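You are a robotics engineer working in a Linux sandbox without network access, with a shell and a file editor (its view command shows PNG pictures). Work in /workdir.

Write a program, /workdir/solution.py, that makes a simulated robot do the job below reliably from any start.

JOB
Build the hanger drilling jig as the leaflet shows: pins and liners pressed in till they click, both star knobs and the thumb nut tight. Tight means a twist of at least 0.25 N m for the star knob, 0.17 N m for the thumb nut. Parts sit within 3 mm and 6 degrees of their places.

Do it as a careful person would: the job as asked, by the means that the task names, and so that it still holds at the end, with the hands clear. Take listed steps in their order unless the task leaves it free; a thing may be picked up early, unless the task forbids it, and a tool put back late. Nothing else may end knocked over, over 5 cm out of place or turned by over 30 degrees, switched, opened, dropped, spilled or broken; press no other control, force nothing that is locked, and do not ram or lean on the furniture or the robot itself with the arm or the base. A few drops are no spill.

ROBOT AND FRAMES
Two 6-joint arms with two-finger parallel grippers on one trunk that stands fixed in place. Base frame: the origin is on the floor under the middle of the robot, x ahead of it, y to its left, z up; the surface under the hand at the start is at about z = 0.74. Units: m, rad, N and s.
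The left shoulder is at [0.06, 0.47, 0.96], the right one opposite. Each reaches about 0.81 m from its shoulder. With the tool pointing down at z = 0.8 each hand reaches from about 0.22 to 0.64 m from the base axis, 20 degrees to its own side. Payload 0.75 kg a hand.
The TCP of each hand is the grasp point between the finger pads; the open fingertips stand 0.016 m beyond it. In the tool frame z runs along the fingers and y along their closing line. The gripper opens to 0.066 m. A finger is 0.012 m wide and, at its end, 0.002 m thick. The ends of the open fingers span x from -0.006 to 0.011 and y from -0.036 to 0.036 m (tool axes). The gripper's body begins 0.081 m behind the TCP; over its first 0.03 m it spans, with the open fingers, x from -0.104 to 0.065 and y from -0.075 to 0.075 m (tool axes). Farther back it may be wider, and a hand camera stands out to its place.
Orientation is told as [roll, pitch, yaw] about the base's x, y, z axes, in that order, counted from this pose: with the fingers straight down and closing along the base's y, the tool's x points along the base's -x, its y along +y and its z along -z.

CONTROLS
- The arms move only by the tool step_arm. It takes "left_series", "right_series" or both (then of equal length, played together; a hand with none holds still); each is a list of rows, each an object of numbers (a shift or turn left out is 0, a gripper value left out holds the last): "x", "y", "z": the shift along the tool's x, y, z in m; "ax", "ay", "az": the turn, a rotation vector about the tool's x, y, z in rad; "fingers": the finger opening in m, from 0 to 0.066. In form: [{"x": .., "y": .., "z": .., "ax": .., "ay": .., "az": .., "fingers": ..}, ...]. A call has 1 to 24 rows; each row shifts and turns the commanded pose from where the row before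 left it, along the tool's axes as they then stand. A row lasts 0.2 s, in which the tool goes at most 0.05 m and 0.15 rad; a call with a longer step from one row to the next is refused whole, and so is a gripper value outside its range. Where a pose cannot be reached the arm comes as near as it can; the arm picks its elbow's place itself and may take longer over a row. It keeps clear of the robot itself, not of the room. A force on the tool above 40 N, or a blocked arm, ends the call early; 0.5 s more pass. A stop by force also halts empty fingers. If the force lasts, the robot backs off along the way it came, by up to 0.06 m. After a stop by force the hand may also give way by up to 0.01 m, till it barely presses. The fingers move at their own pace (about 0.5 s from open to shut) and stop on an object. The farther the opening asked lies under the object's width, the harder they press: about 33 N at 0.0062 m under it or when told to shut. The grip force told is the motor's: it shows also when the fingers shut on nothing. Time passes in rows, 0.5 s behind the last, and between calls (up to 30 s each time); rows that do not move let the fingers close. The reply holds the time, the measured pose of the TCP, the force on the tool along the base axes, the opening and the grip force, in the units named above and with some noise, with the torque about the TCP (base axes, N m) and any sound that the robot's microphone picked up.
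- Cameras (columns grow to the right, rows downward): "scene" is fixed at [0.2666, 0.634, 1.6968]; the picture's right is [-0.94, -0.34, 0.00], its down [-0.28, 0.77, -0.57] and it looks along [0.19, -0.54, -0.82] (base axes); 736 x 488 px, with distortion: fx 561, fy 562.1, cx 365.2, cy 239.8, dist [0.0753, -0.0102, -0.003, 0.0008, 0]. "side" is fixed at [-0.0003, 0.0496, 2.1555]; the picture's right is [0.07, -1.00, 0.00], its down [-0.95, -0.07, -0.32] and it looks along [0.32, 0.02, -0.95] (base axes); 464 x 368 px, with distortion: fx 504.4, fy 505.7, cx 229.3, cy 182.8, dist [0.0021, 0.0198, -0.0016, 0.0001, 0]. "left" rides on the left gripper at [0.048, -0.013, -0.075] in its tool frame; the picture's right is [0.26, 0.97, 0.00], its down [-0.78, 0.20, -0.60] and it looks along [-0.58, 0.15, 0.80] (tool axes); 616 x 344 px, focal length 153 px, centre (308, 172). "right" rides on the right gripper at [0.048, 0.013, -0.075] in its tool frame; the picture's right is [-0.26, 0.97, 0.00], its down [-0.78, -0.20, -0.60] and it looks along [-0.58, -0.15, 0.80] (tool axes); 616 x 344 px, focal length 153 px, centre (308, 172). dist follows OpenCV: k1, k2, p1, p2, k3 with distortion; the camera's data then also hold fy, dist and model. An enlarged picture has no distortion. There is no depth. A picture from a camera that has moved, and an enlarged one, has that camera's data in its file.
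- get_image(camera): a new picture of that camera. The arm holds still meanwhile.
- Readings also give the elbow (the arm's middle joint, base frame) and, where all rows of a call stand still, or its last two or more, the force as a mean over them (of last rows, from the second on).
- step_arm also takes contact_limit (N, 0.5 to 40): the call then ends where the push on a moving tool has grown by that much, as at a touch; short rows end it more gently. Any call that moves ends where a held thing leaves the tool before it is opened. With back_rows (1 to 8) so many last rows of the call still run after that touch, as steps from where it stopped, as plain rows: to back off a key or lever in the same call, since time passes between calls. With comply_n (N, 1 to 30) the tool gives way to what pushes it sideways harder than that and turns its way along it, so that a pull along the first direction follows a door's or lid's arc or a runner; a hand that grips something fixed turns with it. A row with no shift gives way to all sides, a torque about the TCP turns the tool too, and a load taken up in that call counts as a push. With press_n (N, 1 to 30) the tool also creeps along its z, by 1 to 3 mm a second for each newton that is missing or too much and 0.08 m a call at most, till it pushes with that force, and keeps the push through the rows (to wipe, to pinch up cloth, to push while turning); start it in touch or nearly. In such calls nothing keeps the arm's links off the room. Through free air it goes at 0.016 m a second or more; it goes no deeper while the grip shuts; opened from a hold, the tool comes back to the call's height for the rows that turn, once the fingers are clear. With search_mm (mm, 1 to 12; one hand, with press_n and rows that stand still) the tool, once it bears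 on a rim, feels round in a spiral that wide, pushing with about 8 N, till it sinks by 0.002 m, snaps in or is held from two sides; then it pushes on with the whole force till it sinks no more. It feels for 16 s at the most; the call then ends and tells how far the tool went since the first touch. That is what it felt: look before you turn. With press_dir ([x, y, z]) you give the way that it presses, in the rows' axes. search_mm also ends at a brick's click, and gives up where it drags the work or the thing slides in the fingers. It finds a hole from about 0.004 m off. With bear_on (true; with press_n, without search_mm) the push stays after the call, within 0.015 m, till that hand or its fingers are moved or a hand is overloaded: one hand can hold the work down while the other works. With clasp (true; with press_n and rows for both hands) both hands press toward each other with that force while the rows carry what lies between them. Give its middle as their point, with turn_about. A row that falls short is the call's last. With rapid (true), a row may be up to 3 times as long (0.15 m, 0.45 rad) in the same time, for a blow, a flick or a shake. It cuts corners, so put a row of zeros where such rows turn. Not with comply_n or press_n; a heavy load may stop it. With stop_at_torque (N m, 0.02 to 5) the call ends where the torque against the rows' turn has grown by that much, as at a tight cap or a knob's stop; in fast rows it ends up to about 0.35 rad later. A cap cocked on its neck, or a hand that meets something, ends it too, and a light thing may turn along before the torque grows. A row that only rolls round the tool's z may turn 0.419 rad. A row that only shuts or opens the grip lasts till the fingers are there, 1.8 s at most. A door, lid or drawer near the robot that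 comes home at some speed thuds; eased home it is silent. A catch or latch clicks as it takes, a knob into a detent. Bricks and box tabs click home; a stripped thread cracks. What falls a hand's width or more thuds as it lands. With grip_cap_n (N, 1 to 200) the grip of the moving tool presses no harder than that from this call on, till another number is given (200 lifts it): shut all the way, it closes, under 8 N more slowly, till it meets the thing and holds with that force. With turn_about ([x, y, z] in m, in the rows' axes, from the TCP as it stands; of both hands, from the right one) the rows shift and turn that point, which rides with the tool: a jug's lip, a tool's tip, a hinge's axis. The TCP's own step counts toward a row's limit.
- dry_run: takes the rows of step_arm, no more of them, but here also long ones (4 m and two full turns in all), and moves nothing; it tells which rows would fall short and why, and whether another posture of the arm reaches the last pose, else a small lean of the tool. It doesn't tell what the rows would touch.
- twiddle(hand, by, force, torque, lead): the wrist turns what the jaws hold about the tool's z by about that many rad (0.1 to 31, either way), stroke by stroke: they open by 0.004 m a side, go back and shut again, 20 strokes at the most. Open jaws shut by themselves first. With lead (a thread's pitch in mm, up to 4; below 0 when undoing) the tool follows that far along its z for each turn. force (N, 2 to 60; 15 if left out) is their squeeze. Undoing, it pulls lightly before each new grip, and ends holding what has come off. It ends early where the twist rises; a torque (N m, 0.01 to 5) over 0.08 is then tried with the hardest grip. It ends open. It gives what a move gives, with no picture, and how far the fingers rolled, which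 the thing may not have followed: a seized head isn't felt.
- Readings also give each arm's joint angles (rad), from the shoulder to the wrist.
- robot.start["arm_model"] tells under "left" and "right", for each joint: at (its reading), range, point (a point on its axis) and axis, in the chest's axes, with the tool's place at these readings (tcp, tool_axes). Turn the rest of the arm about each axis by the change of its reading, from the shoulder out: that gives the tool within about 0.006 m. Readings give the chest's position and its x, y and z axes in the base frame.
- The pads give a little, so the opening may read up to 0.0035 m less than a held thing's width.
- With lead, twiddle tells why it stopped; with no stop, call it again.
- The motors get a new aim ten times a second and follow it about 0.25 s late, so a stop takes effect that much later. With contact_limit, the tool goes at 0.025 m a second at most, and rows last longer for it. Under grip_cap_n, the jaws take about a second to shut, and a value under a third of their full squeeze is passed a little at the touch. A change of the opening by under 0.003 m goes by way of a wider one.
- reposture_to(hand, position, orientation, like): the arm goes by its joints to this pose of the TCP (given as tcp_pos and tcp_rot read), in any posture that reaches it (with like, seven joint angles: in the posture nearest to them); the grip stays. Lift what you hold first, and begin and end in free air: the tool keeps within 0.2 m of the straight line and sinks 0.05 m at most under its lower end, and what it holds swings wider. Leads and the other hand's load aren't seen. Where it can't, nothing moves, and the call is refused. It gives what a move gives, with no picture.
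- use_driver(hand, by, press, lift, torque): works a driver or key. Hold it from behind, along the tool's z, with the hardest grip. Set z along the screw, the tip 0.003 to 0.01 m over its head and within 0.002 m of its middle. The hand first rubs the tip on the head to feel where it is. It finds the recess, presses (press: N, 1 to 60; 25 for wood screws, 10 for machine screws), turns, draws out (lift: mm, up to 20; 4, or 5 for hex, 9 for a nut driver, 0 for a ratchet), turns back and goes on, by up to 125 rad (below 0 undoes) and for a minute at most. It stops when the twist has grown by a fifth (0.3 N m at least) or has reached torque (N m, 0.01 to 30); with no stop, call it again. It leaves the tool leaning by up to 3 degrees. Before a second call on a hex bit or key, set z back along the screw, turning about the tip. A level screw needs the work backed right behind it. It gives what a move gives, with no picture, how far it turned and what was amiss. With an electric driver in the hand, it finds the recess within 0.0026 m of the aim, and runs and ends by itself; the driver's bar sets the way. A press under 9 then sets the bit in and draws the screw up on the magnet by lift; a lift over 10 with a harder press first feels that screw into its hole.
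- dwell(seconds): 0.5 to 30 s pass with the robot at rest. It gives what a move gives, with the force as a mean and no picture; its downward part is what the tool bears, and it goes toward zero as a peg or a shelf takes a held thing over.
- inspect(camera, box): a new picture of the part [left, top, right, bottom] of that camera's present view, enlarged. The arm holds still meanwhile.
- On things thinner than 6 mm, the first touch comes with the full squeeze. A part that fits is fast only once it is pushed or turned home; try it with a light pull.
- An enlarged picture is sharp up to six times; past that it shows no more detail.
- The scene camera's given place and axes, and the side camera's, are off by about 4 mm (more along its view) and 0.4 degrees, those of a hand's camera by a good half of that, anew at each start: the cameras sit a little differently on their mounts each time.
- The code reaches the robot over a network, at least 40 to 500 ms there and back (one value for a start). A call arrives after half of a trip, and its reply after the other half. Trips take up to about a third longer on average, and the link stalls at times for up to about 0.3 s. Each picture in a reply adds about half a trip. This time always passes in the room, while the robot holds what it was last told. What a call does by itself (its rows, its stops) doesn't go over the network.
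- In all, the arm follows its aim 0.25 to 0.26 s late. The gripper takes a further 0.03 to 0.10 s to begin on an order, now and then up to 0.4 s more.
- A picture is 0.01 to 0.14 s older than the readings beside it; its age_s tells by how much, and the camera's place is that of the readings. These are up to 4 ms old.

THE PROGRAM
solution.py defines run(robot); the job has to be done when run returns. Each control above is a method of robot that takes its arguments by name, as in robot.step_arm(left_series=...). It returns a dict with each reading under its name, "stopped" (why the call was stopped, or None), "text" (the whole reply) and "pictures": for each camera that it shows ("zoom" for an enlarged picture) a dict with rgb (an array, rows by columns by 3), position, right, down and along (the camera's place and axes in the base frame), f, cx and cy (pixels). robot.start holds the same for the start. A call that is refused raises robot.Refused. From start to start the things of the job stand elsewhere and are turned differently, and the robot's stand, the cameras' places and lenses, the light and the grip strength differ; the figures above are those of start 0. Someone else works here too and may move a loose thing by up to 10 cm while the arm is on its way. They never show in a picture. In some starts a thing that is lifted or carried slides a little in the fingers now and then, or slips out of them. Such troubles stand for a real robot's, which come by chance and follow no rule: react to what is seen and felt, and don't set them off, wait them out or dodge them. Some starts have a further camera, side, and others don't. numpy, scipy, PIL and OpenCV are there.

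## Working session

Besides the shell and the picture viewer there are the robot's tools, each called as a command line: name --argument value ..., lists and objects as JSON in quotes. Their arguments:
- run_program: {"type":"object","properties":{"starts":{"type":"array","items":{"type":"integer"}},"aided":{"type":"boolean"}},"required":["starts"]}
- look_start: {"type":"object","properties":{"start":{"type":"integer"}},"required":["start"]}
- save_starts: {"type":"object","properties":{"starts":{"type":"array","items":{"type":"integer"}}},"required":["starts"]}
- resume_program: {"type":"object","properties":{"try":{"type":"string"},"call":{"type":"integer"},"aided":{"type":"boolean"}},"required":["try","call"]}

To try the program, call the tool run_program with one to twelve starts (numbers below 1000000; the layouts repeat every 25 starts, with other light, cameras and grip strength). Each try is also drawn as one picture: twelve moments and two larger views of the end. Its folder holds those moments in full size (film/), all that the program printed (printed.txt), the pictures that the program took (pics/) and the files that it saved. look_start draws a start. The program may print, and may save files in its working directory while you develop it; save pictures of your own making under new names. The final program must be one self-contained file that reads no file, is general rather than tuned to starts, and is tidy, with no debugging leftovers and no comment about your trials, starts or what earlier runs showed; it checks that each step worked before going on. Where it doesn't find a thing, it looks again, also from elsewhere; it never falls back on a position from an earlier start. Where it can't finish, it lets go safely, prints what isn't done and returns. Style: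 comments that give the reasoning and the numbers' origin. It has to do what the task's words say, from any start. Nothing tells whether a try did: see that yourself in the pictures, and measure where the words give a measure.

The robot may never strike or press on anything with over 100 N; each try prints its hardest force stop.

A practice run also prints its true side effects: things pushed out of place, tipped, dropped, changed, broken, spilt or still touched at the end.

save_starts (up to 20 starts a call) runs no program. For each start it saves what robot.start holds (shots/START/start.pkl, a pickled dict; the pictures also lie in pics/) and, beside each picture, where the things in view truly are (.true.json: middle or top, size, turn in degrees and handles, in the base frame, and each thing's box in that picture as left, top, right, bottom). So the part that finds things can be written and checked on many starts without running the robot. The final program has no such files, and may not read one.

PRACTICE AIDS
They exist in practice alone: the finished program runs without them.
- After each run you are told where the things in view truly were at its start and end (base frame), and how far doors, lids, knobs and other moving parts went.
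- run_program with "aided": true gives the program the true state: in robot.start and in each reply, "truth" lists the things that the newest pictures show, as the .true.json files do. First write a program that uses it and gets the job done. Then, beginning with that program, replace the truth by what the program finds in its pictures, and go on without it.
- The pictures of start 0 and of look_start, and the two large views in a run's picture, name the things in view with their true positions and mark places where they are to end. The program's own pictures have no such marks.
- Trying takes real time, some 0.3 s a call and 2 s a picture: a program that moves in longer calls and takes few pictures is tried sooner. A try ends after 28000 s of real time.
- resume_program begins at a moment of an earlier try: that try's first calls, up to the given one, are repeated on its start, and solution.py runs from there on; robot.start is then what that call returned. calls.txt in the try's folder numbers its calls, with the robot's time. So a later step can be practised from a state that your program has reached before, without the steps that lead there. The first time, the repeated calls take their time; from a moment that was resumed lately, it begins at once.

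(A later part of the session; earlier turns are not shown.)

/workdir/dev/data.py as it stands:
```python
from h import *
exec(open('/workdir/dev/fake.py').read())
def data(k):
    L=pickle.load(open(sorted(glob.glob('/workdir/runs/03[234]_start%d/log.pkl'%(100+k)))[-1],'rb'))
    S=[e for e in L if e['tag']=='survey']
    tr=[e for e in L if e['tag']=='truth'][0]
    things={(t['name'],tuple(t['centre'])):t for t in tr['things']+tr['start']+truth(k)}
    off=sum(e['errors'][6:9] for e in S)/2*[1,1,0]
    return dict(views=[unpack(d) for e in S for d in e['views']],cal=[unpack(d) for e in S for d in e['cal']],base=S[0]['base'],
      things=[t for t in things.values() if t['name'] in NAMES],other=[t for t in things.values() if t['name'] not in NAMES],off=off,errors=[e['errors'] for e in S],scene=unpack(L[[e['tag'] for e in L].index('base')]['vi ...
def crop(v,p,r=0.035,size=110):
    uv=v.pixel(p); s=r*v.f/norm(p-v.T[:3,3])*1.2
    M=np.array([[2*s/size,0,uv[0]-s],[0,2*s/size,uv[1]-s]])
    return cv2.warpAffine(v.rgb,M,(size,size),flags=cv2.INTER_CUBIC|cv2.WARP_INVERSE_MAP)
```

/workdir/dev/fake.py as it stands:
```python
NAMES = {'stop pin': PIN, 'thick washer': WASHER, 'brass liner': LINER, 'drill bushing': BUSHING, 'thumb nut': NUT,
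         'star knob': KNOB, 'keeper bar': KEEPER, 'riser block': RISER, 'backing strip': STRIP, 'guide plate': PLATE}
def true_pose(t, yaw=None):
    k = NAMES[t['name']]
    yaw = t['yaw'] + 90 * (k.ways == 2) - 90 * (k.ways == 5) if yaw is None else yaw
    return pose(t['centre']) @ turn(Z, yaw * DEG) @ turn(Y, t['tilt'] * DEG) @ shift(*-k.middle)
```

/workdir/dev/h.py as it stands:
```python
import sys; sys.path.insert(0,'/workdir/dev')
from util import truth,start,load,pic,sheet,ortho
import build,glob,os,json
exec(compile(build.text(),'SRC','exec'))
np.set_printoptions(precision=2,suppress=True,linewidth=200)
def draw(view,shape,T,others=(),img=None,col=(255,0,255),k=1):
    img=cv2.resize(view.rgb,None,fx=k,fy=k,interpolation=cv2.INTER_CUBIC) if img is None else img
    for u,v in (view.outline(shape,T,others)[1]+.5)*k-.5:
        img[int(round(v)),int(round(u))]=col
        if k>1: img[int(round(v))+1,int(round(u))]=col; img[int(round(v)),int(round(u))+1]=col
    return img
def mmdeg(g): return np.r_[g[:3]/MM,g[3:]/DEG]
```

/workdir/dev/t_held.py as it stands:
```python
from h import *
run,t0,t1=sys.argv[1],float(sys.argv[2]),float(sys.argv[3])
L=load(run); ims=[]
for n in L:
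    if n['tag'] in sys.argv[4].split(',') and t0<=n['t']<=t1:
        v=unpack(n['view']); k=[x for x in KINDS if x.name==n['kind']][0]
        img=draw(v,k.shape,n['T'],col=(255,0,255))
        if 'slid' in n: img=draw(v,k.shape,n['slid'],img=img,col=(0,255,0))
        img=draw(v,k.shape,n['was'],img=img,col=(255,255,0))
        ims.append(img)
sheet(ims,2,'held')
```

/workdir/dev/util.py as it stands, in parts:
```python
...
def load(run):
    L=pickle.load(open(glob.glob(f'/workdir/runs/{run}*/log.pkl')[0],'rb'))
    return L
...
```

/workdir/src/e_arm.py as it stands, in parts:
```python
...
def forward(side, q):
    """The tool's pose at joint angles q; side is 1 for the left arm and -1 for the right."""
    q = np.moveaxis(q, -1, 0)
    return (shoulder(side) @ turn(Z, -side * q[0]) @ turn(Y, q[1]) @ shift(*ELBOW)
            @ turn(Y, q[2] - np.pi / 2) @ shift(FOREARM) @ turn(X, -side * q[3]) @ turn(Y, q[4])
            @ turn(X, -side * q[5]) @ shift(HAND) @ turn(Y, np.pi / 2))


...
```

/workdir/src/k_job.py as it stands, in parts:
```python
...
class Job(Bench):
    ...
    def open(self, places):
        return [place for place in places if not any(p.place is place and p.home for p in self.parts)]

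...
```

```bash
cd /workdir; sed -n 126p runs/037_start255/say.txt | cut -c1-900; sed -n 128p runs/037_start255/say.txt | cut -c1-900; cd dev; cat > t_sw.py <<'E'
from data import *
run,t0,t1=sys.argv[1],float(sys.argv[2]),float(sys.argv[3])
L=pickle.load(open('../runs/%s/log.pkl'%run,'rb'))
np.set_printoptions(precision=2)
for l in L:
    if t0<=l['t']<=t1:
        if l['tag']=='swing': print(l['t'],l['arm'],'was',l['was'],'want',l['want'],'got',l['got'],'F',l['force'], forward(1 if l['arm']=='left' else -1,l['got'])[:3,3])
        if l['tag']=='travel': print(l['t'],'travel',l['stops'],l['raised'])
E
python3 t_sw.py 037_start255 576 602; grep -n -B1 -A3 " 58[0-9]\." ../runs/037_start255/calls.txt | cut -c1-200 | head -30; cat t_peck.py
```

```text
 583.6    >> stopped (left hand): the force on the tool passed its limit at 40 N (the readings are from after the stop); the commanded pose is now the measured one ['stopped (left hand): the force on the tool passed its limit at 40 N (the readings are from after the stop); the commanded pose is now the measured one']
 586.9    >> stopped (left hand): the force on the tool passed its limit at 40 N (the readings are from after the stop); the commanded pose is now the measured one ['stopped (left hand): the force on the tool passed its limit at 40 N (the readings are from after the stop); the commanded pose is now the measured one']
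576.1 left was [0.8  0.93 0.81 0.07 0.83 0.05] want [0.8  0.93 0.81 0.06 0.83 0.04] got [0.8  0.93 0.81 0.07 0.82 0.04] F [ 15.  -17.5  -5.5] [ 0.53 -0.03  0.87]
582.2 travel (0.02, 0.98) 0.08337443344478991
583.6 left was [0.8  0.92 0.8  0.07 0.83 0.04] want [0.8  0.83 0.82 0.09 0.82 0.  ] got [0.8  0.9  0.81 0.09 0.83 0.02] F [-14.9  15.7  -4.6] [ 0.53 -0.03  0.89]
584.6 left was [0.8  0.9  0.81 0.09 0.83 0.02] want [0.8  0.9  0.81 0.09 0.83 0.02] got [0.8  0.9  0.81 0.09 0.83 0.02] F [-9.   9.8 -6. ] [ 0.53 -0.03  0.89]
585.6 travel (0.02, 0.9) 0.14341837400613308
586.9 left was [0.8  0.91 0.81 0.09 0.83 0.02] want [ 0.8   0.75  0.83  0.11  0.82 -0.02] got [ 0.8   0.9   0.82  0.1   0.82 -0.01] F [-4.9  5.4 -3.2] [ 0.52 -0.03  0.89]
587.9 left was [ 0.8   0.9   0.82  0.1   0.82 -0.01] want [ 0.8   0.9   0.82  0.1   0.82 -0.01] got [ 0.8   0.9   0.83  0.11  0.82 -0.01] F [-6.7  5.6 -4.8] [ 0.52 -0.03  0.89]
588.9 travel (0.02, 0.9) 0.057302573553207115
590.4 left was [ 0.8   0.9   0.82  0.11  0.82 -0.  ] want [ 0.8   0.84  0.84  0.13  0.81 -0.03] got [ 0.8   0.88  0.84  0.13  0.81 -0.03] F [-2.8  3.1 -2.3] [ 0.52 -0.03  0.9 ]
591.4 left was [ 0.8   0.88  0.84  0.13  0.81 -0.03] want [ 0.8   0.88  0.84  0.13  0.81 -0.03] got [ 0.8   0.88  0.84  0.14  0.81 -0.03] F [-4.4  3.8 -4.2] [ 0.52 -0.03  0.9 ]
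592.4 travel (np.float64(0.8),) 0.17578142928264598
594.6 left was [ 0.8   0.88  0.84  0.14  0.81 -0.03] want [ 0.58  0.39  1.77  0.89  0.63 -1.49] got [ 0.57  0.4   1.77  0.92  0.62 -1.49] F [10.5 -8.2 -7.9] [0.44 0.11 0.9 ]
595.9 left was [ 0.57  0.4   1.77  0.92  0.62 -1.49] want [ 0.52  0.49  2.01  1.08  0.58 -1.86] got [ 0.52  0.46  2.    1.1   0.58 -1.86] F [ 1.3 -0.4  0.5] [0.39 0.17 0.81]
600.1 travel () 0
601.7 left was [ 0.52  0.44  2.    1.05  0.61 -1.81] want [ 0.44  0.27  1.73  0.45  1.13 -1.61] got [ 0.43  0.27  1.73  0.45  1.13 -1.61] F [-0.8 -0.4 -6.2] [0.41 0.22 0.93]
371-371 579.1 s step_arm
372:372 580.4 s dwell
373:373 580.7 s inspect
374:374 582.2 s step_arm
375:375 583.6 s reposture_to
376:376 584.6 s reposture_to
377:377 585.6 s step_arm
378:378 586.9 s reposture_to
379:379 587.9 s reposture_to
380:380 588.9 s step_arm
381-381 590.4 s reposture_to
382-382 591.4 s reposture_to
383-383 592.4 s step_arm
import glob,re,collections
depth={'stop pin':11.5,'backing strip':11.5,'riser':78.5,'guide plate':29.5,'washer':17.5,'liner':12.2,'bushing':19.3,'keeper bar':26.8}
R=collections.defaultdict(list);D=collections.defaultdict(list)
for f in sorted(glob.glob('/workdir/runs/03[5-9]*/say.txt')+glob.glob('/workdir/runs/0[4-9]*/say.txt')):
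    for l in open(f):
        if m:=re.search(r'MOVE (.*) (left|right) cost',l): k=m[1]; R[k].append('|')
        if ' peck ' in l: v=[float(x) for x in re.findall(r'\[([^\]]*)\]',l)[2].split()]; R[k].append('%.1f'%(v[2]-depth[k]))
        if ' down ' in l and 'MISHAP' not in l: D[k].append(re.findall(r'\[([^\]]*)\]',l)[0].split()[2])
for k in depth: print(k,re.sub(r'(\| )+','| ',' '.join(R[k]))); print('   down',*D[k])
```

```bash
cd /workdir/dev; python3 t_peck.py | cut -c1-700; python3 t_held.py 037_start255 505 560 held
```

```text
stop pin | -1.1 -1.0 -1.1 -1.1 -1.5 -0.8 -5.1 | -5.9 | -5.8 | 0.0 -0.4 -3.7 0.2 -0.1 -0.1 -4.1 | -0.1 -0.8 -1.2 -0.8 -1.3 -1.6 -1.0 -4.1 | 0.5 -3.4 -3.5 -3.2 -5.1 | -3.9 -3.9 -0.4 -5.6 | 0.0 0.0 -5.8 | 0.1 -4.0 0.0 0.2 -3.6 0.1 -3.7 -3.9 -3.0 0.2 0.3 0.2 | 0.7 -3.7 -5.3 | 0.5 0.1 0.0 -4.0 -5.2 | -3.9 0.0 -5.5 | -5.9 | -5.7 | 0.2 -0.8 -3.1 | 0.2 0.1 -4.0 | -5.7 | -5.9 | -4.4 | -0.5 -4.9 | -0.4 -0.6 -0.3 -0.5 -6.4 | -0.7 -4.0 | -5.7 | 0.8 0.7 -3.2 | -5.0 | -3.7
   down 3.5 4.6 3.6 5. 5.1 5.5 5. 4.5 5.3 5.8 4.6 5. 5.4 7.2 0.3 4.8 4.7 4.6 4.9 4.7 4.7 4.9 4.8 6.6 5.4 4.5
backing strip | -8.5 | -5.3 | 0.0 0.3 -9.7 | -7.2 | 0.1 -10.5 | -6.9 | -5.6 | -10.6 | 0.3 -9.6 | 0.4 0.3 0.2 0.1 0.3 0.5 0.2 0.9 -7.7 | -7.8 | -0.4 -9.6
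   down 0.1 5.3 -0.1 -0.4 -0. -0.1 5.7 0.1 0.1 1.3 0.3 0.2
riser | 0.4 -7.8 | -9.7 | 0.9 0.9 0.8 0.8 2.8 6.2 11.4 2.2 10.5 3.6 13.9 5.7 | -9.2 | -0.7 -8.4 | -9.1 | -9.7 | -7.9 | -10.9 | -10.1 | -10.2 | -5.8 | 0.0 -7.5 | -8.8 | -0.1 -0.2 -0.2 -0.2 -1.3 -1.5 -1.3 -1.3 -1.4 -1.3 -1.2 -1.4 | -8.3 | -0.5 -5.8 | -8.4 | -4.4 | -9.4 | -1.0 -8.7 | -10.8 | -7.0 | -10.3 | -10.5 | -10.4 | -0.6 2.4 -9.0 | -8.8 | -0.3 -7.3 | 0.3 -9.8 | -7.8 | -9.3 | -7.7 | -0.3 -10.3 | -0.4 -8.8 | -10.2 | -8.8
   down 0.9 -0.4 0.1 1.7 1.4 -0.6 59.6 -0.1 0.8 0.1 61. 2.3 0.3 -0.7 3.2 1.5 66.5 0.2 0.5 59.5 3.4 -0.1 41.7 1.2 6.4 2.2 2.2 0.7 0.8 1.6 2.6 3.3 1.3 3.1 2.9
guide plate | -8.7 -8.8 | -4.9 | -5.2 -1.7 -0.1 -0.6 -2.0 -0.4 -10.0 | -0.6 -8.2 -1.1 -7.9 | -0.2 -8.4 -0.7 -10.1 | -6.2 | -10.7 | -9.6 | -0.7 -8.2 | -6.1 -1.1 -8.9 | -0.4 -8.7 | -0.1 -11.9 | -0.4 -0.3 -0.2 -0.5 -0.4 -0.7 -0.7 -0.7 -0.6 -0.7 -0.6 -0.5 | -9.7 | -0.5 -0.4 -0.4 -0.3 -0.6 -1.1 -0.7 -0.8 -0.7 -1.1 -10.8 | -8.6 | -1.3 -2.1 -8.0
   down 12. 12.2 0.1 19.1 0.7 11.2 7.3 10.8 10. 19.5 21.3 11.4 11.1 -0.4 0.4 0.4 -0.3 0. 3.7 0.3
washer | -7.4 | -9.5 | -8.8 | -9.2 | -10.4 | -10.2 | -7.6 | -9.9 | -7.8 | -11.4 | -7.6 | -10.1 | -0.5 -9.9 | -1.1 -8.2 | -10.3 | -13.0 | 0.0 -0.1 0.0 -9.7 | -10.1 | -2.2 -9.2 | -0.6 -2.4 -3.4 -8.3 | -1.1 -10.0 | -10.2 | -7.0 | -8.5
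   down -0.3 0.1 0.1 0.3 0.3 0.2 0.1 0.1 0.4 0.1 0. -0.4 0.1 0.1 0. 0.1 0.2 0.2 0.8 7.3 0.2 1.8 -0.1 1.7 1.7
liner | -8.5 | -9.8 | -8.2 | -10.1 | -10.0 | -8.9 | -10.7 | -7.6 | -0.3 -0.7 -2.0 -1.1 0.4 -7.7 | -8.4 | -8.8 | -10.4 | -7.5 | -10.2 | -9.6 | 0.5 0.3 0.3 -10.1 | -2.0 -10.1 | -9.7 | -6.3
   down 1.3 1.2 1.3 0.6 0.7 0.4 1. 1.3 2.3 1.5 0.7 1. 0.7 0.7 1.2 1.9 0.6 0.9 2.8
bushing | -13.5 | -11.4 | -12.5 | -9.8 | -7.9 | -10.7 | -0.3 -9.4 | -11.2 | -10.4 | 0.0 -7.8 | -9.7 | -10.5 | -11.3 | -10.2 | -12.9 | -8.9 | -0.1 -0.4 -1.1 -0.5 0.7 -0.7 -10.1 | -10.1
   down 1. 0.4 -0.2 0.9 0.3 -0.1 0.1 0.7 0.2 0.7 0. 0.5 0.6 0.5 -0.3 0.6 1.3 0.6
keeper bar | -9.1 | -6.0 | -9.9 | -10.9 | -10.3 | -10.4 | -10.2 | -9.6 | -10.0
   down 0. -0.2 -0.6 -0.4 -0.6 -1.1 0.6 -0.8 -0.4
```

View /workdir/pics/held.png

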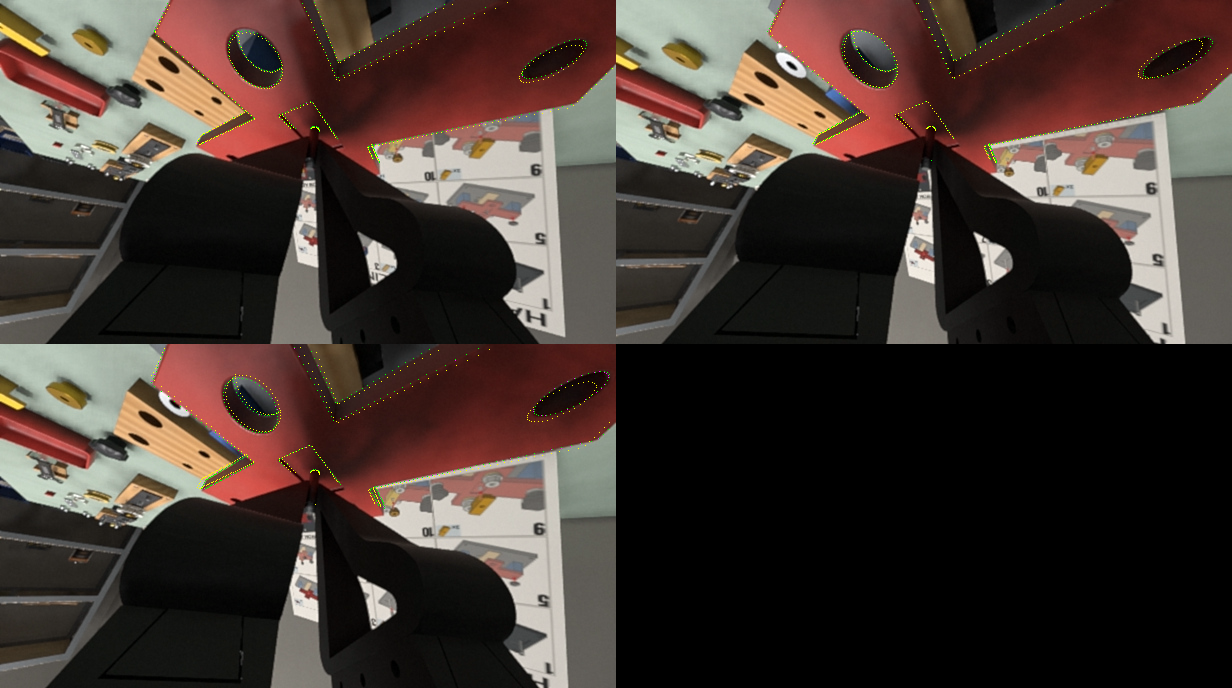

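```bash
cd /workdir; for s in 258 262 250 254; do echo == $s; awk '/MOVE guide plate/{f=1} /MOVE washer/{f=0} f' runs/037_start$s/say.txt | grep -v truth | cut -c1-150; done
```

```text
== 258
 498.5 MOVE guide plate left cost 4.1 
 505.1 pick guide plate left lean 25 q [ 0.6  0.6  1.6 -0.4  0.7  1. ] seen [ 0.3 -0.3  0.1 -0.  -0.   0.1] 0.79
 510.9   gripped 5.4 32.9 off [ 1.4 -1.3 -0.6 -0.4 -0.2  0. ]
 512.2   place cost 0.7
 517.1   held [-0.6 -0.   0.5  0.  -0.1  0.1] 0.85 396 or [-0.6 -0.   0.6  0.  -0.1  0. ] 0.85 opening 5.4
 517.1   holder [-0.1 -0.2 -0.  -0.   0.   0.1] 0.91 63
 524.0     peck [0. 0.] from [-0.8 -1.8 36.3] [ 0.4 -5.8 29.  -1.4  0.   0.1] F [ 3.  -2.3  5.7] M [2.9 1.3 0.7] w 5.4
 529.7     peck [0.  0.2] from [-0.  -0.9 32.7] [ 0.7 -5.5 29.1 -1.5 -0.2  0. ] F [ 6.  -5.4  5.9] M [3.2 1.1 0.9] w 5.4
 535.3     peck [0.  0.5] from [-0.2 -0.4 31.8] [ 3.1 -1.  29.1 -1.2 -0.3  0.8] F [ 9.1 -4.9  8.8] M [ 2.6  2.4 -0.3] w 5.8
 538.7     peck [0. 1.] from [ 0.3  0.3 31.1] [ 0.6 -0.9 29.2 -1.   0.1  0.2] F [-7.   7.8  5.6] M [2.8 2.4 0.5] w 5.4
 541.0   held [ 0.6 -0.1 -0.2  0.9  1.4  1.6] 0.86 409 or [ 0.6 -0.1 -0.1  1.   1.5  1.6] 0.86 opening 5.4
 541.0   holder [ 0.3 -0.3  0.2 -0.   0.   0.1] 0.91 27
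 546.1     peck [-0.8  1. ] from [-0.7  0.2 33.7] [ 0.8 -3.5 28.9 -1.5 -0.1  0.3] F [ 7.5 -5.5  6.7] M [3.1 1.1 0.3] w 5.8
 551.0     peck [0.2 1.5] from [ 0.3  0.1 30.2] [ 0.2 -0.4 28.4 -1.   0.3  0.2] F [-2.5  2.8  5. ] M [3.1 2.4 0. ] w 5.8
 556.1     peck [-0.2  1.8] from [ 0.3  0.4 32. ] [ 2.3 -3.5 28.8 -1.5 -0.7  0.4] F [ 4.7 -3.8  6.2] M [3.2 1.7 0. ] w 5.8
 561.7     peck [-0.8  1.8] from [ 0.1  0.8 34.2] [-0.3 -2.7 28.7 -1.3 -0.1  0.2] F [ 0.2 -0.7  5. ] M [2.6 1.6 0.3] w 5.8
 563.9   held [ 0.6  0.1 -0.3 -0.3  1.4 -0.1] 0.86 414 or [ 0.6  0.1 -0.3 -0.3  1.5 -0.1] 0.86 opening 5.4
 563.9   holder [ 0.3 -0.3  0.2 -0.   0.   0.1] 0.93 29
 569.5     peck [-1.8  0.8] from [-1.7 -0.1 33.2] [-2.  -3.5 28.8 -1.3 -0.1  0.2] F [-2.6  2.4  3.9] M [2.9 1.3 0.3] w 5.8
 574.9     peck [-0.8  2. ] from [-0.6  0.8 31.3] [ 0.3 -0.4 28.4 -1.1  0.2  0.5] F [ 6.5 -3.5  7.4] M [2.7 2.8 0.2] w 5.8
 579.8     peck [1.5 1.5] from [ 0.5  1.8 29.1] [-0.2 -0.2 18.7 -0.5  0.7  0.1] F [ 0.8 -0.5  0.2] M [0.3 2.8 0.2] w 5.8
 585.1     wriggled [-1.5  0.3  1.7 -0.   0.7  0.1] F [-12.8  11.6  -2.9] M [ 0.6 -0.2  0.1] w 5.8
 586.1     down [-0.5  0.2  0.  -0.3  0.6  0.3] F [-0.5  3.2  6.8] M [ 2.   3.6 -0.2] w 5.8
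 589.4   holder [ 0.2 -0.4  0.  -0.   0.   0.1] 0.76 300
 589.4   CHECK [ 0.4 -0.5 -0.1 -0.2  0.1 -0. ] 0.84 598
== 262
 381.2 MOVE guide plate left cost 5.9 
 388.1 pick guide plate left lean 30 q [ 0.4  0.7  1.5  0.6  0.8 -1.5] seen [ 0.  -0.2 -0.   0.   0.1  0.1] 0.87
 392.6   gripped 5.6 21.9 off [ 0.6 -0.2 -0.1  0.1 -0.1 -0.4]
 393.9   place cost 1.4
 398.7   held [ 0.9 -0.  -0.1  0.  -0.1  0.3] 0.82 483 or [ 1.  -0.  -0.1  0.  -0.   0.3] 0.82 opening 5.6
 398.7   holder [-0.1 -0.2  0.3 -0.  -0.   0. ] 0.88 73
 403.3     peck [0. 0.] from [ 0.1 -0.1 32.5] [ 3.2 -0.9 28.2 -0.4 -0.9  0. ] F [ 3.8 -3.1  7.9] M [ 0.7  3.4 -0.4] w 5.8
 407.7     peck [-0.5  0.2] from [ 0.2 -0.1 33.6] [ 2.1 -0.5 27.4 -0.4 -0.6  0.1] F [ 4.7 -3.7  8.1] M [ 2.   3.4 -0.3] w 5.6
 412.8     peck [-1.   0.5] from [ 0.5  1.3 32.7] [ 0.8  0.8 21.5  0.2 -0.3  0.1] F [ 0.4  0.9 -0.9] M [ 1.4  0.5 -0.5] w 5.6
 418.2     wriggled [ 0.1  1.6 -0.3  0.6 -0.4 -0. ] F [-6.8  7.9 -3. ] M [-0.3 -1.4 -1.3] w 5.6
 419.0     down [ 1.2  0.3  0.3 -0.1 -0.5  0. ] F [-9.4  9.2  0.7] M [3.1 2.3 0.4] w 5.6
 422.2   holder [-0.1  0.2  0.1  0.   0.1 -0.1] 0.84 319
 422.2   CHECK [ 0.2 -0.7 -0.1 -0.2  0.1 -0. ] 0.83 665
== 250
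 638.7 MOVE guide plate left cost 0.7 
 644.5 pick guide plate left lean 15 q [ 0.2  0.7  1.3 -0.3  1.   1.3] seen [-0.6  0.2  0.1  0.1  0.1 -0. ] 0.86
 649.3   gripped 5.5 24.7 off [ 1.2 -0.5  1.  -0.2 -0.2 -0. ]
 650.6   place cost 0.3
 655.2   held [ 0.1 -0.1 -0.3 -0.1 -0.4 -0.5] 0.88 454 or [ 0.  -0.2 -0.4 -0.  -0.5 -0.5] 0.88 opening 5.5
 655.2   holder [ 0.2  0.3  0.4 -0.  -0.   0.1] 0.86 204
 661.7     peck [0. 0.] from [ 2.1 -0.8 35.3] [ 3.9 -1.2 29.1 -0.3 -1.  -0.1] F [ 4.  -3.1  6.1] M [1.4 2.9 0.5] w 5.5
 666.6     peck [0. 0.] from [ 0.5  0.3 29.9] [ 0.6 -0.5 20.8  0.1 -0.2  0. ] F [-1.6  0.7 -0.6] M [1.1 1.1 0.8] w 5.5
 672.1     wriggled [-0.6  0.5  0.2  0.5 -0.2 -0.5] F [ 15.  -10.6  -0.3] M [ 1.6  1.7 -0.7] w 5.5
 672.9     down [ 0.4 -0.7  0.4 -0.  -0.3  0. ] F [-17.7  11.8  -1.6] M [ 2.   1.5 -1.4] w 5.5
 676.1   holder [ 0.2  0.4  0.4 -0.   0.1 -0. ] 0.84 360
 676.1   CHECK [ 0.4 -0.5 -0.  -0.2 -0.2 -0. ] 0.84 648
== 254
 787.6 MOVE guide plate left cost 0.5 
 792.5 pick guide plate left lean 10 q [0.2 0.6 1.6 0.1 0.8 0.1] seen [-0.4  0.2 -0.4  0.1 -0.  -0. ] 0.81
 797.1   gripped 5.5 32.6 off [-0.1  0.2  0.4 -0.   0.1 -0.2]
 798.4 MISHAP the guide plate slipped out
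 830.7 identify  plate [539. 353. 758.]  plate 1.0:0.88
 830.7 MOVE guide plate left cost 0.6 
 850.5 pick guide plate left lean 10 q [0.2 0.5 1.6 0.1 0.8 0.1] seen [ 0.2 -0.1 -0.4 -0.1 -0.1 -0. ] 0.80
 855.5   gripped 5.5 33.5 off [ 1.1 -0.4 -0.2 -0.2  0.1  0.4]
 856.7   place cost 0.2
 861.5   held [ 0.9 -0.2  3.6  0.1 -0.7  0.5] 0.83 430 or [ 1.1 -0.2  4.6  0.1  0.3  0.4] 0.85 opening 5.5
 861.5   holder [ 0.  -0.2  0.1  0.   0.  -0.1] 0.91 113
 867.5     peck [0. 0.] from [-0.3 -0.1 31. ] [ 1.3 -3.1 29.4 -1.  -0.6  0.1] F [11.5 -9.6  8.9] M [ 2.3  2.7 -0.1] w 5.5
 871.9     peck [0.5 0.5] from [ 0.8  0.1 32.3] [-0.5  1.6 17.6 -0.   0.3  0.1] F [-16.3  14.7  -5.2] M [-1.5 -0.8  0.5] w 5.5
 877.2     wriggled [ 0.1  1.3  0.4 -0.5 -0.3 -0.4] F [ 8.3 -7.5 -1.6] M [-0.6 -2.5  0.4] w 5.5
 878.1     down [-0.1  1.3  0.4 -0.5 -0.1 -0.1] F [-15.   14.2  -2.7] M [-0.6 -1.5 -1.2] w 5.5
 881.1   holder [ 0.2  0.4  0.5 -0.1  0.1 -0.1] 0.85 334
 881.1   CHECK [-0.6  0.1  0.1 -0.3 -0.3  0.1] 0.80 611
```

```bash
cd /workdir; awk '/MOVE backing/{exit} {print}' runs/037_start250/say.txt | grep -v "truth\|centring" | cut -c1-165 | tail -n +5; grep -B8 -A6 "sits badly" runs/037_start250/say.txt | cut -c1-165;  grep -B5 -A4 "slipped" runs/037_start250/say.txt | cut -c1-165
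```

```text
 154.4 identify liner [433. -23. 749.] liner 1.0:0.81 mb nut 1.0:0.57
 168.7 identify mb nut [415.  45. 749.] mb nut 1.0:0.72 mb nut 0.4:0.44
 182.3 identify op pin [ 500. -198.  759.] op pin 1.0:0.73 op pin -1.0:0.26
 217.8 identify ushing [ 692. -142.  756.] ushing -0.3:0.66 ushing 0.4:0.35
 217.8 MOVE stop pin left cost 13.2 
 234.8 pick stop pin left lean 30 q [ 0.4  1.   0.8  0.   0.8 -0.1] seen [ 0.1  0.9 -0.1  0.   0.   0.1] 0.64
 242.5   gripped 14.5 24.6 off [ 2.4 -0.9  2.5 -0.3 -0.4  0.3]
 243.7   place cost 3.9
 248.1   held [ 0.2  0.  -0.9  0.1  0.6 -0.1] 0.80 144 or [ 0.2  0.  -1.   0.1  0.6 -0.1] 0.80 opening 14.5
 248.1   holder [ 0.3  0.5  0.  -0.   0.   0. ] 0.82 94
 252.6     peck [0. 0.] from [-0.5  0.9 13.9] [-0.2 -0.1  5.8  0.1 -0.2 -0.1] F [-14.9  10.6   6.9] M [1.2 2.3 0.4] w 14.5
 253.6     down [ 2.8  0.5  5.4 -0.1 -0.6 -0.1] F [-7.7  3.4  7.6] M [2.4 3.6 0.6] w 14.5
 254.6    >> None ['heard: snap']
 254.6     F9 [-0.5  1.1 -1.4 -1.9  1.1  1.4] F [ 8.2 -4.1 14.3] M [ 1.4  0.3 -0.1]
 257.8   holder [-0.2  0.8  0.1  0.  -0.1  0.1] 0.81 274
 257.8   CHECK [ 0.2 -0.1 -0.2 -1.4 -0.2 -0. ] 0.60 157
 257.8 MOVE stop pin right cost 20.8 [392.  -9. 740.]
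 269.9 pick stop pin right lean 0 q [ 0.5  0.7  1.3  0.   1.1 -0.5] seen [-0.2  0.3 -0.3 -0.  -0.  -0. ] 0.71
 274.8   gripped 14.8 25.0 off [ 0.5  0.1 -0.1 -0.  -0.   0.1]
 276.0   place cost 0.0
 280.2   held [-0.7  0.2 -0.3  0.1  0.   0. ] 0.43 116 or [-1.6 -0.8  0.6 -0.8  0.4  0. ] 0.72 opening 14.8
 282.3     laid [ 2.   0.1 -0.6  0.1 -0.2 -0.1] F [7.2 7.7 6.8] M [-1.8  1.5  0.7] w 14.8
 284.4 MOVE stop pin left cost 8.8 
 292.8 pick stop pin left lean 40 q [ 1.2  0.7  1.4 -0.9  0.8  1.5] seen [-2.1 -2.3 -0.1  0.  -0.1  0. ] 0.71
 297.4   gripped 14.8 24.8 off [-0.3 -0.2 -1.2 -0.4  0.3  0.2]
 298.7   place cost 2.4
 303.7   held [ 0.9  0.  -0.1 -0.  -0.4  0. ] 0.83 157 or [ 0.9  0.  -0.2 -0.  -0.4  0. ] 0.83 opening 14.8
 303.7   holder [ 0.5  0.4  0.   0.  -0.   0.1] 0.85 69
 309.9     peck [0. 0.] from [-0.3 -1.7 15.4] [ 2.1 -2.3 11.7 -0.4 -0.6 -0.1] F [-15.1   9.5   7.8] M [ 1.6  1.2 -0.6] w 14.8
 314.9     peck [0.  0.2] from [-1.6  1.1 11.6] [ 2.9 -2.  10.7 -0.6 -0.5  0.2] F [-10.    6.2   7.5] M [2.3 2.9 0.4] w 14.8
 319.2     peck [0.  0.5] from [-0.4  0.1 13.8] [ 1.7 -1.2  8.4 -0.3 -0.5  0. ] F [-12.2   8.1   5.3] M [ 0.9  1.7 -0.3] w 14.8
 320.4     down [ 2.6 -2.   7.2 -0.4 -0.6  0. ] F [-9.9  5.5  8.2] M [1.5 1.9 0.6] w 14.8
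 325.9     wriggled [ 3.8  3.1 -0.1 -0.1 -0.6  0.1] F [ 7.6 -4.6 -1. ] M [ 1.4  0.1 -0.7] w 14.8
 326.7     down [ 3.3  3.6  0.3 -0.2 -0.2  0.5] F [-13.1  10.4   3.4] M [-1.  -1.5 -0.4] w 14.8
 327.7     F9 [ 1.6  4.7 -2.8  0.2  0.6  0.5] F [ 3.7 -1.9  8.9] M [-2.1 -2.2  0.5]
 328.8     F13 [-0.9  6.4 -6.6  0.7  1.5  0.5] F [ 9.  -4.2 10.7] M [-0.5 -1.9  0.8]
 329.8     F16 [ -3.    7.5 -10.6   1.2   1.9   0.5] F [ 6.4 -2.7 14.7] M [-0.4  0.2  0.1]
 333.1   holder [ 0.1  0.6  0.4  0.1 -0.2  0.1] 0.85 279
 333.1   CHECK [ 0.  -0.1  9.   0.3  0.5  0. ] 0.27 154
 333.1 MISHAP the stop pin is not seen in its place
 360.4 identify op pin [606. 251. 760.] op pin -0.0:0.30 op pin 0.5:0.13
 396.6 identify op pin [650.  86. 766.] op pin -0.0:0.72 op pin -1.0:0.22
 396.6 MOVE stop pin left cost 22.4 
 414.2 pick stop pin left lean 45 q [ 0.6  1.   1.  -0.   0.4 -0.1] seen [-12.2   9.2  -0.1  -0.   -0.   -1.5] 0.14
 414.2 MISHAP the stop pin is not where it was
 441.1 identify op pin [605. 250. 760.] op pin 0.0:0.33 op pin 1.0:0.13
 475.7 identify op pin [586.  86. 766.] op pin -0.0:0.67 op pin -1.0:0.19
 475.7 MOVE stop pin left cost 10.3 
 484.8 pick stop pin left lean -45 q [ 0.8  0.8  1.3 -1.1  0.5 -1.7] seen [-0.3 -0.6  0.1  0.   0.  -0. ] 0.64
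 489.4   gripped 14.8 25.2 off [-0.1 -1.6  1.  -0.5  0.1 -0. ]
 490.7   place cost 2.9
 491.6   halved
 497.5   held [-0.5  0.   0.5 -0.1 -1.1  0.3] 0.84 158 or [-0.5  0.1  0.5 -0.2 -1.3  0.3] 0.84 opening 14.8
 497.5   holder [ 0.3  0.3  0.   0.  -0.   0. ] 0.97 67
 503.6     peck [0. 0.] from [-0.2 -0.8 14.2] [ 2.8 -2.7 11.7 -0.5 -0.7 -0.1] F [-11.1  10.4   8.1] M [0.6 1.4 0.2] w 14.8
 508.1     peck [0.  0.5] from [ 0.6  0.4 14.7] [ 2.  -0.4 11.6 -0.2 -0.6 -0.3] F [-10.5   7.9   9. ] M [1.3 0.9 0.8] w 14.8
 513.2     peck [-0.8  0.5] from [-0.8  1.7 13.3] [ 0.3 -0.4  7.5  0.1 -0.2  0.2] F [-14.5  12.4   8.2] M [ 2.1  2.5 -0.4] w 14.8
 514.2     down [ 1.7 -0.8  4.8 -0.1 -0.5  0.1] F [-15.6  13.3  10. ] M [2.3 2.1 1.1] w 14.8
 515.2     F9 [ 2.2 -0.5  4.4 -1.   0.4  0.6] F [-6.6  5.2 11.7] M [-1.6 -3.2 -0.7]
 516.3     F13 [ 2.3 -0.3  4.2 -1.2  0.6  1.3] F [ 5.7 -4.9 14.5] M [-1.1 -2.   0.3]
 517.3    >> None ['heard: snap']
 517.3     F16 [ 0.5  0.9 -0.7 -1.2  1.4  1.7] F [ 3.7 -3.1 15.5] M [-4.5 -4.4 -0.5]
 520.7   holder [ 0.1  0.7  0.2 -0.1 -0.2 -0.1] 0.88 288
 520.7   CHECK [ 0.1 -0.   0.1 -1.   1.  -0. ] 0.65 155
 844.5   CHECK [-0.1  0.2  0.5  0.3  0.4  7.8] 0.72 203
 844.5    truth [0.571, 0.205, 0.838] 98.0 0
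 844.5 MOVE star knob left cost 8.3 
 848.8 pick star knob left lean 40 q [ 1.1  0.9  1.1 -0.3  0.4  0.3] seen [0.9 0.2 0.2 0.1 0.  0.1] 0.62
 853.9   gripped 38.0 24.8 off [ 0.2 -1.4  0.6 -0.2 -0.  -0. ]
 855.2   place cost 3.3
 858.3   held [ 0.9 -0.  -0.2  0.2  0.5 -0.9] 0.28 190 or [  0.4   0.8   9.1  -3.1 -14.7  -2. ] 0.69 opening 37.4
 858.3   place cost inf
 858.3 MISHAP the star knob sits badly in the fingers
 890.8 identify r knob [639.  11. 754.] r knob 0.5:0.22 r knob -0.0:0.20
 906.2 identify r knob [372.  -3. 755.] r knob 1.0:0.69 r knob -0.0:0.29
 906.2 MOVE star knob left cost 8.7 
 912.1 pick star knob left lean 45 q [ 1.2  0.7  1.6 -1.2  0.6  1.8] seen [-0.2  0.1  0.3 -0.   0.2 -0. ] 0.59
 919.3   gripped 38.0 25.3 off [-0.9  0.2 -1.7  0.   0.1  0.2]
 920.7   place cost 2.7
1159.8 MOVE bushing right cost 38.8 [404. -87. 762.]
1175.5 pick bushing right lean 44 q [ 0.6  1.1  0.8 -0.6  0.7  1.2] seen [-1.2  0.4 -0.3  0.   0.1  0.3] 0.52
1180.2   gripped 30.7 25.7 off [-0.3  0.6 -1.6  0.1 -0.  -0. ]
1181.5   place cost 2.6
1182.6    >> stopped (right hand): the held thing left the tool; the commanded pose is now the measured one ['stopped (right hand): the held thing left the tool; the
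1182.6 MISHAP the bushing slipped out
1212.4 identify ushing [ 676. -142.  753.] ushing 0.4:0.67 ushing -0.3:0.38
1212.4 MOVE bushing right cost 24.3 [371. -20. 746.]
1230.6 pick bushing right lean 35 q [ 0.5  1.1  0.7 -0.3  0.8  0.8] seen [-0.3  0.4 -0.5  0.   0.  -0.4] 0.60
1237.3   gripped 22.9 25.0 off [-0.  -0.4 -1.   0.1  0.1 -0.2]
--
1274.1 MOVE bushing right cost 14.6 [371.  -3. 740.]
1286.3 pick bushing right lean 0 q [0.4 0.8 1.  0.  1.3 0.5] seen [ 0.5  0.7 -0.4 -0.  -0.   0.1] 0.75
1290.6   gripped 22.3 25.0 off [-0.4  0.7 -0.5 -0.1  0.3 -0.1]
1291.9   place cost 0.0
1294.4    >> stopped (right hand): the held thing left the tool; the commanded pose is now the measured one ['stopped (right hand): the held thing left the tool; the
1294.4 MISHAP the bushing slipped out
1321.3 identify ushing [668. 209. 758.] ushing 0.5:0.18 ushing 0.4:0.15
1345.4 identify ushing [ 427. -161.  754.] ushing 0.4:0.70 ushing -0.3:0.31
1345.4 MOVE bushing right cost 11.0 
1355.0 pick bushing right lean -9 q [0.6 0.7 1.4 0.2 1.2 1. ] seen [ 0.2  0.4 -0.9 -0.1 -0.1 -0.1] 0.62
```

```bash
cd /workdir; awk '/MOVE backing/{exit} {print}' runs/037_start254/say.txt | grep -v "truth\|centring\|peck\|  F[0-9]" | cut -c1-165 | tail -n +5; echo; grep -B3 -A1 "MISHAP the washer" runs/037_start261/say.txt | cut -c1-165; grep identify runs/037_start261/say.txt | head -9; grep -B5 -A4 "slipped" runs/037_start262/say.txt | cut -c1-165; grep -B5 -A9 "slipped" runs/037_start255/say.txt | cut -c1-165
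```

```text
 165.8 identify mb nut [ 441. -242.  748.] mb nut 1.0:0.65 liner 1.0:0.40
 181.2 identify liner [ 364. -251.  750.] liner 1.0:0.77 liner 0.2:0.32
 195.7 identify op pin [ 602. -225.  760.] op pin 1.0:0.62 op pin 0.0:0.27
 210.4 identify ushing [ 684. -210.  759.] ushing 1.0:0.67 ushing -1.0:0.27
 231.8 identify op pin [503. -74. 748.] op pin -0.0:0.61 op pin -1.0:0.21
 231.8 MOVE liner left cost 13.4 [371.   0. 740.]
 248.1 pick liner left lean -30 q [ 0.7  1.   0.8 -0.3  0.9 -2.4] seen [-0.2 -0.7 -0.   0.   0.   0. ] 0.87
 252.6   gripped 24.3 32.4 off [ 0.5 -0.   0.5 -0.2 -0.1  0.1]
 253.9   place cost 1.0
 254.8   halved
 254.8   halved
 262.7   held [ 0.3  0.1  0.6 -0.2 -0.3 -0.2] 0.89 157 or [ 0.3  0.1  0.7 -0.3 -0.3 -0.3] 0.88 opening 23.8
 265.0     laid [ 2.  -1.7  0.9 -0.5 -0.5  0.2] F [-8.8  7.9  3.2] M [ 0.4  0.1 -0.7] w 23.8
 267.0 MOVE stop pin right cost 28.8 [412. -70. 748.]
 290.0 pick stop pin right lean 10 q [ 0.7  0.9  0.9  0.2  1.1 -1. ] seen [-0.5 -0.5 -0.2 -0.  -0.   0.1] 0.63
 295.9   gripped 14.6 32.8 off [-0.7 -0.7 -1.9 -0.3  0.1 -0.1]
 297.2   place cost 0.1
 302.7   held [-1.2  0.5  0.4 -0.  -0.4 -0.5] 0.57 130 or [-1.3  0.6  0.5 -0.1 -0.6 -0.6] 0.58 opening 14.6
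 304.8     laid [-0.3  1.7 -0.4  0.3 -0.   0.4] F [ -8.2 -10.5   5.7] M [-0.3 -0.9  1.1] w 14.6
 306.6 MOVE stop pin left cost 14.9 
 321.6 pick stop pin left lean 40 q [ 1.2  0.8  1.3 -0.8  0.6  1.3] seen [-5.6 12.4 -0.1  0.   0.   0.9] 0.07
 321.6 MISHAP the stop pin is not where it was
 380.4 identify op pin [684. -79. 754.] op pin 1.0:0.26 op pin -1.0:0.24
 392.6 identify op pin [684. -92. 753.] op pin 1.0:0.28 op pin -1.0:0.23
 405.2 identify op pin [575. -95. 776.] op pin -0.0:0.24 op pin 1.0:0.19
 418.4 identify op pin [336. -79. 747.] op pin -0.0:0.62 op pin -1.0:0.24
 418.4 MOVE stop pin left cost 36.8 [412.  54. 748.]
 437.6 pick stop pin left lean 30 q [ 1.   1.   0.9  0.6  1.1 -1.4] seen [ 1.4  0.2  0.2 -0.  -0.  -2.5] 0.40
 437.6 MISHAP the stop pin is not where it was
 469.3 identify op pin [ 310. -273.  748.] op pin 0.0:0.32 op pin 0.0:0.23
 482.8 identify op pin [634. -78. 748.] op pin -0.0:0.26 op pin -1.0:0.20
 496.0 identify op pin [336. -79. 748.] op pin -0.0:0.62 op pin -1.0:0.25
 496.0 MOVE stop pin left cost 36.6 [412.  54. 748.]
 515.5 pick stop pin left lean 25 q [ 1.   1.   0.9  0.5  1.1 -1.3] seen [ 0.5 -1.3 -0.   0.   0.   0. ] 0.64
 515.5 MOVE stop pin left cost 36.5 [412.  54. 748.]
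 527.6 pick stop pin left lean 25 q [ 1.   1.   0.9  0.5  1.1 -1.3] seen [0.2 0.1 0.1 0.  0.  0.1] 0.66
 527.6 MOVE stop pin left cost 34.7 [412.  54. 748.]
 540.3 pick stop pin left lean 25 q [ 1.   1.   0.8  0.5  1.1 -1.3] seen [-0.3  0.   0.1  0.   0.  -0.1] 0.64
 540.3 MOVE stop pin left cost 35.2 [412.  54. 748.]
 552.9 pick stop pin left lean 25 q [ 1.   1.   0.8  0.5  1.1 -1.3] seen [-0.   0.1  0.1  0.   0.  -0. ] 0.62
 552.9 MOVE stop pin left cost 35.5 [412.  54. 748.]
 565.2 pick stop pin left lean 25 q [ 1.   1.   0.8  0.5  1.1 -1.3] seen [ 0.1 -0.   0.1  0.   0.   0. ] 0.65
 565.2 MOVE stop pin left cost 34.9 [412.  54. 748.]
 577.7 pick stop pin left lean 25 q [ 1.   1.   0.9  0.5  1.1 -1.3] seen [ 0.4  0.1 -0.2  0.   0.   0. ] 0.64
 582.6   gripped 38.9 32.7 off [ 2.4 -2.2 -0.  -0.4 -0.4  0.3]
 583.8   place cost 0.0
 588.1   held [-0.3 -0.2  0.3 -0.   0.  -0.2] 0.47 114 or [-1.4  0.5  2.3  0.2 12.  -0.5] 0.51 opening 38.9
 590.3     laid [ 0.6 -1.4  0.2 -0.3 -0.1  0.1] F [-4.1  4.3  4.1] M [0.6 0.3 1. ] w 38.9
 592.4 MOVE stop pin left cost 12.0 
 598.9 pick stop pin left lean 55 q [ 1.2  0.7  1.7 -1.3  0.9  2.2] seen [-1.9 -5.  -0.1 -0.  -0.  -0. ] 0.65
 605.5   gripped 14.6 33.2 off [-0.5  0.6 -1.2 -0.4  0.2  0.2]
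 606.8   place cost 1.7
 612.9   held [ 0.7  0.  -0.3  0.  -0.3  0.1] 0.74 112 or [ 0.7 -0.  -0.5  0.  -0.4  0. ] 0.74 opening 14.6
 612.9   holder [-1.1  0.3 -0.1 -0.1 -0.1  0.1] 0.85 221
 618.6     down [ 0.3 -1.3  4.7 -0.5  0.2 -0.1] F [-5.3  3.  10.4] M [ 1.3  2.7 -1.1] w 14.6
 619.6    >> None ['heard: snap']
 622.6   holder [-1.   0.2 -0.  -0.1 -0.   0.1] 0.83 118
 622.6   CHECK [-0.1 -0.2  1.   2.  -0.6  0. ] 0.73 152
 622.6 MOVE stop pin right cost 19.7 [317. -27. 740.]
 634.2 pick stop pin right lean -5 q [0.4 1.  0.8 0.1 1.3 1.9] seen [ 0.1 -0.4 -0.3 -0.  -0.  -0.1] 0.62
 641.6   gripped 14.6 32.7 off [ 1.4  1.1  3.1  0.1 -0.3  0.1]
 643.0   place cost 0.0
 647.6   held [-2.  -0.   0.2  0.5 -0.2  0.1] 0.61 102 or [-2.2 -0.2  0.7  0.6 -0.1  0.1] 0.60 opening 14.6
 649.4     laid [-0.5  0.2 -0.5  0.1  0.  -0.1] F [1.3 2.  3.8] M [-0.9  0.6 -0.3] w 14.6
 651.5 MOVE stop pin left cost 8.3 
 659.4 pick stop pin left lean 40 q [ 0.9  0.6  1.6  1.1  0.5 -1.5] seen [ 0.7 -0.4 -0.2 -0.1 -0.   0. ] 0.79
 664.0   gripped 14.6 32.9 off [ 0.1  0.1 -0.2  0.  -0.   0. ]
 665.3   place cost 1.9
 669.5   held [ 0.8  0.1  0.1 -0.2 -0.5  0.3] 0.84 154 or [ 0.8  0.1  0.1 -0.2 -0.5  0.3] 0.84 opening 14.6
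 669.5   holder [ 0.4  0.2  0.1  0.  -0.   0.1] 0.86 73
 677.0     down [ 2.2 -1.   4.6 -0.4 -0.3  0. ] F [-10.2   8.1   8.8] M [3.5 3.8 0.3] w 14.6
 680.1    >> None ['heard: snap']
 683.5   holder [ 0.   0.4  0.4  0.  -0.1  0. ] 0.85 253
 683.5   CHECK [ 0.  -0.2 -0.2  0.5  1.2  0. ] 0.67 152

 645.9    truth [0.52, 0.155, 0.82] 0.0 0
 645.9 MOVE washer right cost 6.2 
 655.7 pick washer right lean 25 q [ 0.8  0.4  2.  -0.7  0.5  1.6] seen [-7.9  3.8 -0.   0.   0.  -0. ] 0.08
 655.7 MISHAP the washer is not where it was
 686.9 identify washer [ 299. -113.  744.] washer -0.0:0.15 washer 1.0:0.10
 162.6 identify liner [ 647. -244.  750.] liner 1.0:0.83 mb nut 1.0:0.55
 178.8 identify liner [440. -76. 750.] liner 1.0:0.84 mb nut 1.0:0.50
 195.8 identify mb nut [ 510. -248.  749.] mb nut 1.0:0.75 mb nut 0.4:0.35
 216.3 identify op pin [ 371. -217.  748.] op pin -0.0:0.68 op pin -1.0:0.23
 686.9 identify washer [ 299. -113.  744.] washer -0.0:0.15 washer 1.0:0.10
 701.9 identify washer [ 297. -126.  744.] washer 1.0:0.43 washer -0.0:0.38
 716.9 identify washer [386. -76. 744.] washer -0.0:0.65 washer 1.0:0.35
 731.9 identify washer [402. -87. 744.] washer -0.0:0.58 washer 0.9:0.39
 747.2 identify washer [ 365. -154.  744.] washer 1.0:0.79 washer -0.0:0.25
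 629.3 MOVE star knob right cost 2.3 
 635.5 pick star knob right lean 10 q [ 0.1  0.5  1.7 -0.1  0.7  0.2] seen [-0.4  0.1  0.6  0.   0.  -0.2] 0.67
 640.5   gripped 38.2 22.3 off [ 1.5 -0.3  0.4  0.  -0.3 -0.1]
 641.7   place cost 0.1
 643.9    >> stopped (right hand): the held thing left the tool; the commanded pose is now the measured one ['stopped (right hand): the held thing left the tool; the
 643.9 MISHAP the star knob slipped out
 671.4 identify r knob [701. 165. 754.] r knob 0.5:0.28 r knob 0.4:0.27
 683.8 identify r knob [703. 177. 754.] r knob 0.5:0.32 r knob 0.4:0.28
 701.3 identify r knob [701. 188. 756.] r knob 0.5:0.32 r knob 0.4:0.27
 719.7 identify r knob [ 571. -239.  778.] r knob 0.0:0.57 r knob 0.3:0.36
--
1171.5 MOVE thumb nut right cost 2.2 
1178.2 pick thumb nut right lean 25 q [ 0.2  0.7  1.4 -0.5  0.8  1.1] seen [ 0.7 -1.  -1.  -0.1 -0.1  0. ] 0.73
1184.1   gripped 23.7 22.6 off [-0.5  0.6 -0.8  0.   0.1  0. ]
1185.3   place cost 0.7
1187.6    >> stopped (right hand): the held thing left the tool; the commanded pose is now the measured one ['stopped (right hand): the held thing left the tool; the
1187.6 MISHAP the thumb nut slipped out
1213.1 identify mb nut [ 622. -279.  749.] mb nut -1.0:0.67 mb nut 1.0:0.41
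1187.3    truth [0.52, -0.03, 0.824] 90.0 0
1187.3 MOVE thumb nut right cost 2.5 
1194.4 pick thumb nut right lean 25 q [ 0.6  0.3  2.2 -0.8  0.5  1.6] seen [ 0.6 -0.2 -1.5 -0.  -0.1  0.2] 0.74
1199.1   gripped 23.4 27.7 off [-0.2  1.1  0.   0.2  0.2  0.1]
1200.5   place cost 0.9
1201.6 MISHAP the thumb nut slipped out
1231.8 identify mb nut [ 426. -282.  752.] mb nut -0.0:0.72 mb nut 1.0:0.36
1231.8 MOVE thumb nut right cost 22.3 [304.  41. 752.]
1249.4 pick thumb nut right lean 5 q [ 0.5  0.4  1.9 -0.   0.8  0.7] seen [-0.1  0.  -0.4 -0.1  0.  -1.4] 0.54
1255.6   gripped 17.9 27.8 off [-1.  -0.3 -1.  -0.2  0.4 -0. ]
1257.0   place cost 0.0
1262.1   held [ 0.9  0.4  0.6  0.5 -0.  -0.2] 0.50 151 or [ -0.8  -0.6   5.6  -0.6 -17.9  -0.6] 0.64 opening 17.9
1262.1   place cost 0.0
1266.0   held [ 0.1  0.1  0.   0.  -0.  -0.6] 0.61 117 or [ 0.1  0.1  0.3  0.7 17.8 -1. ] 0.63 opening 17.9
1268.3     laid [-0.  -0.4 -1.9 -0.  -0.   0.1] F [ -4.7 -10.3   1.7] M [-0.9  0.8  1.4] w 17.9
```

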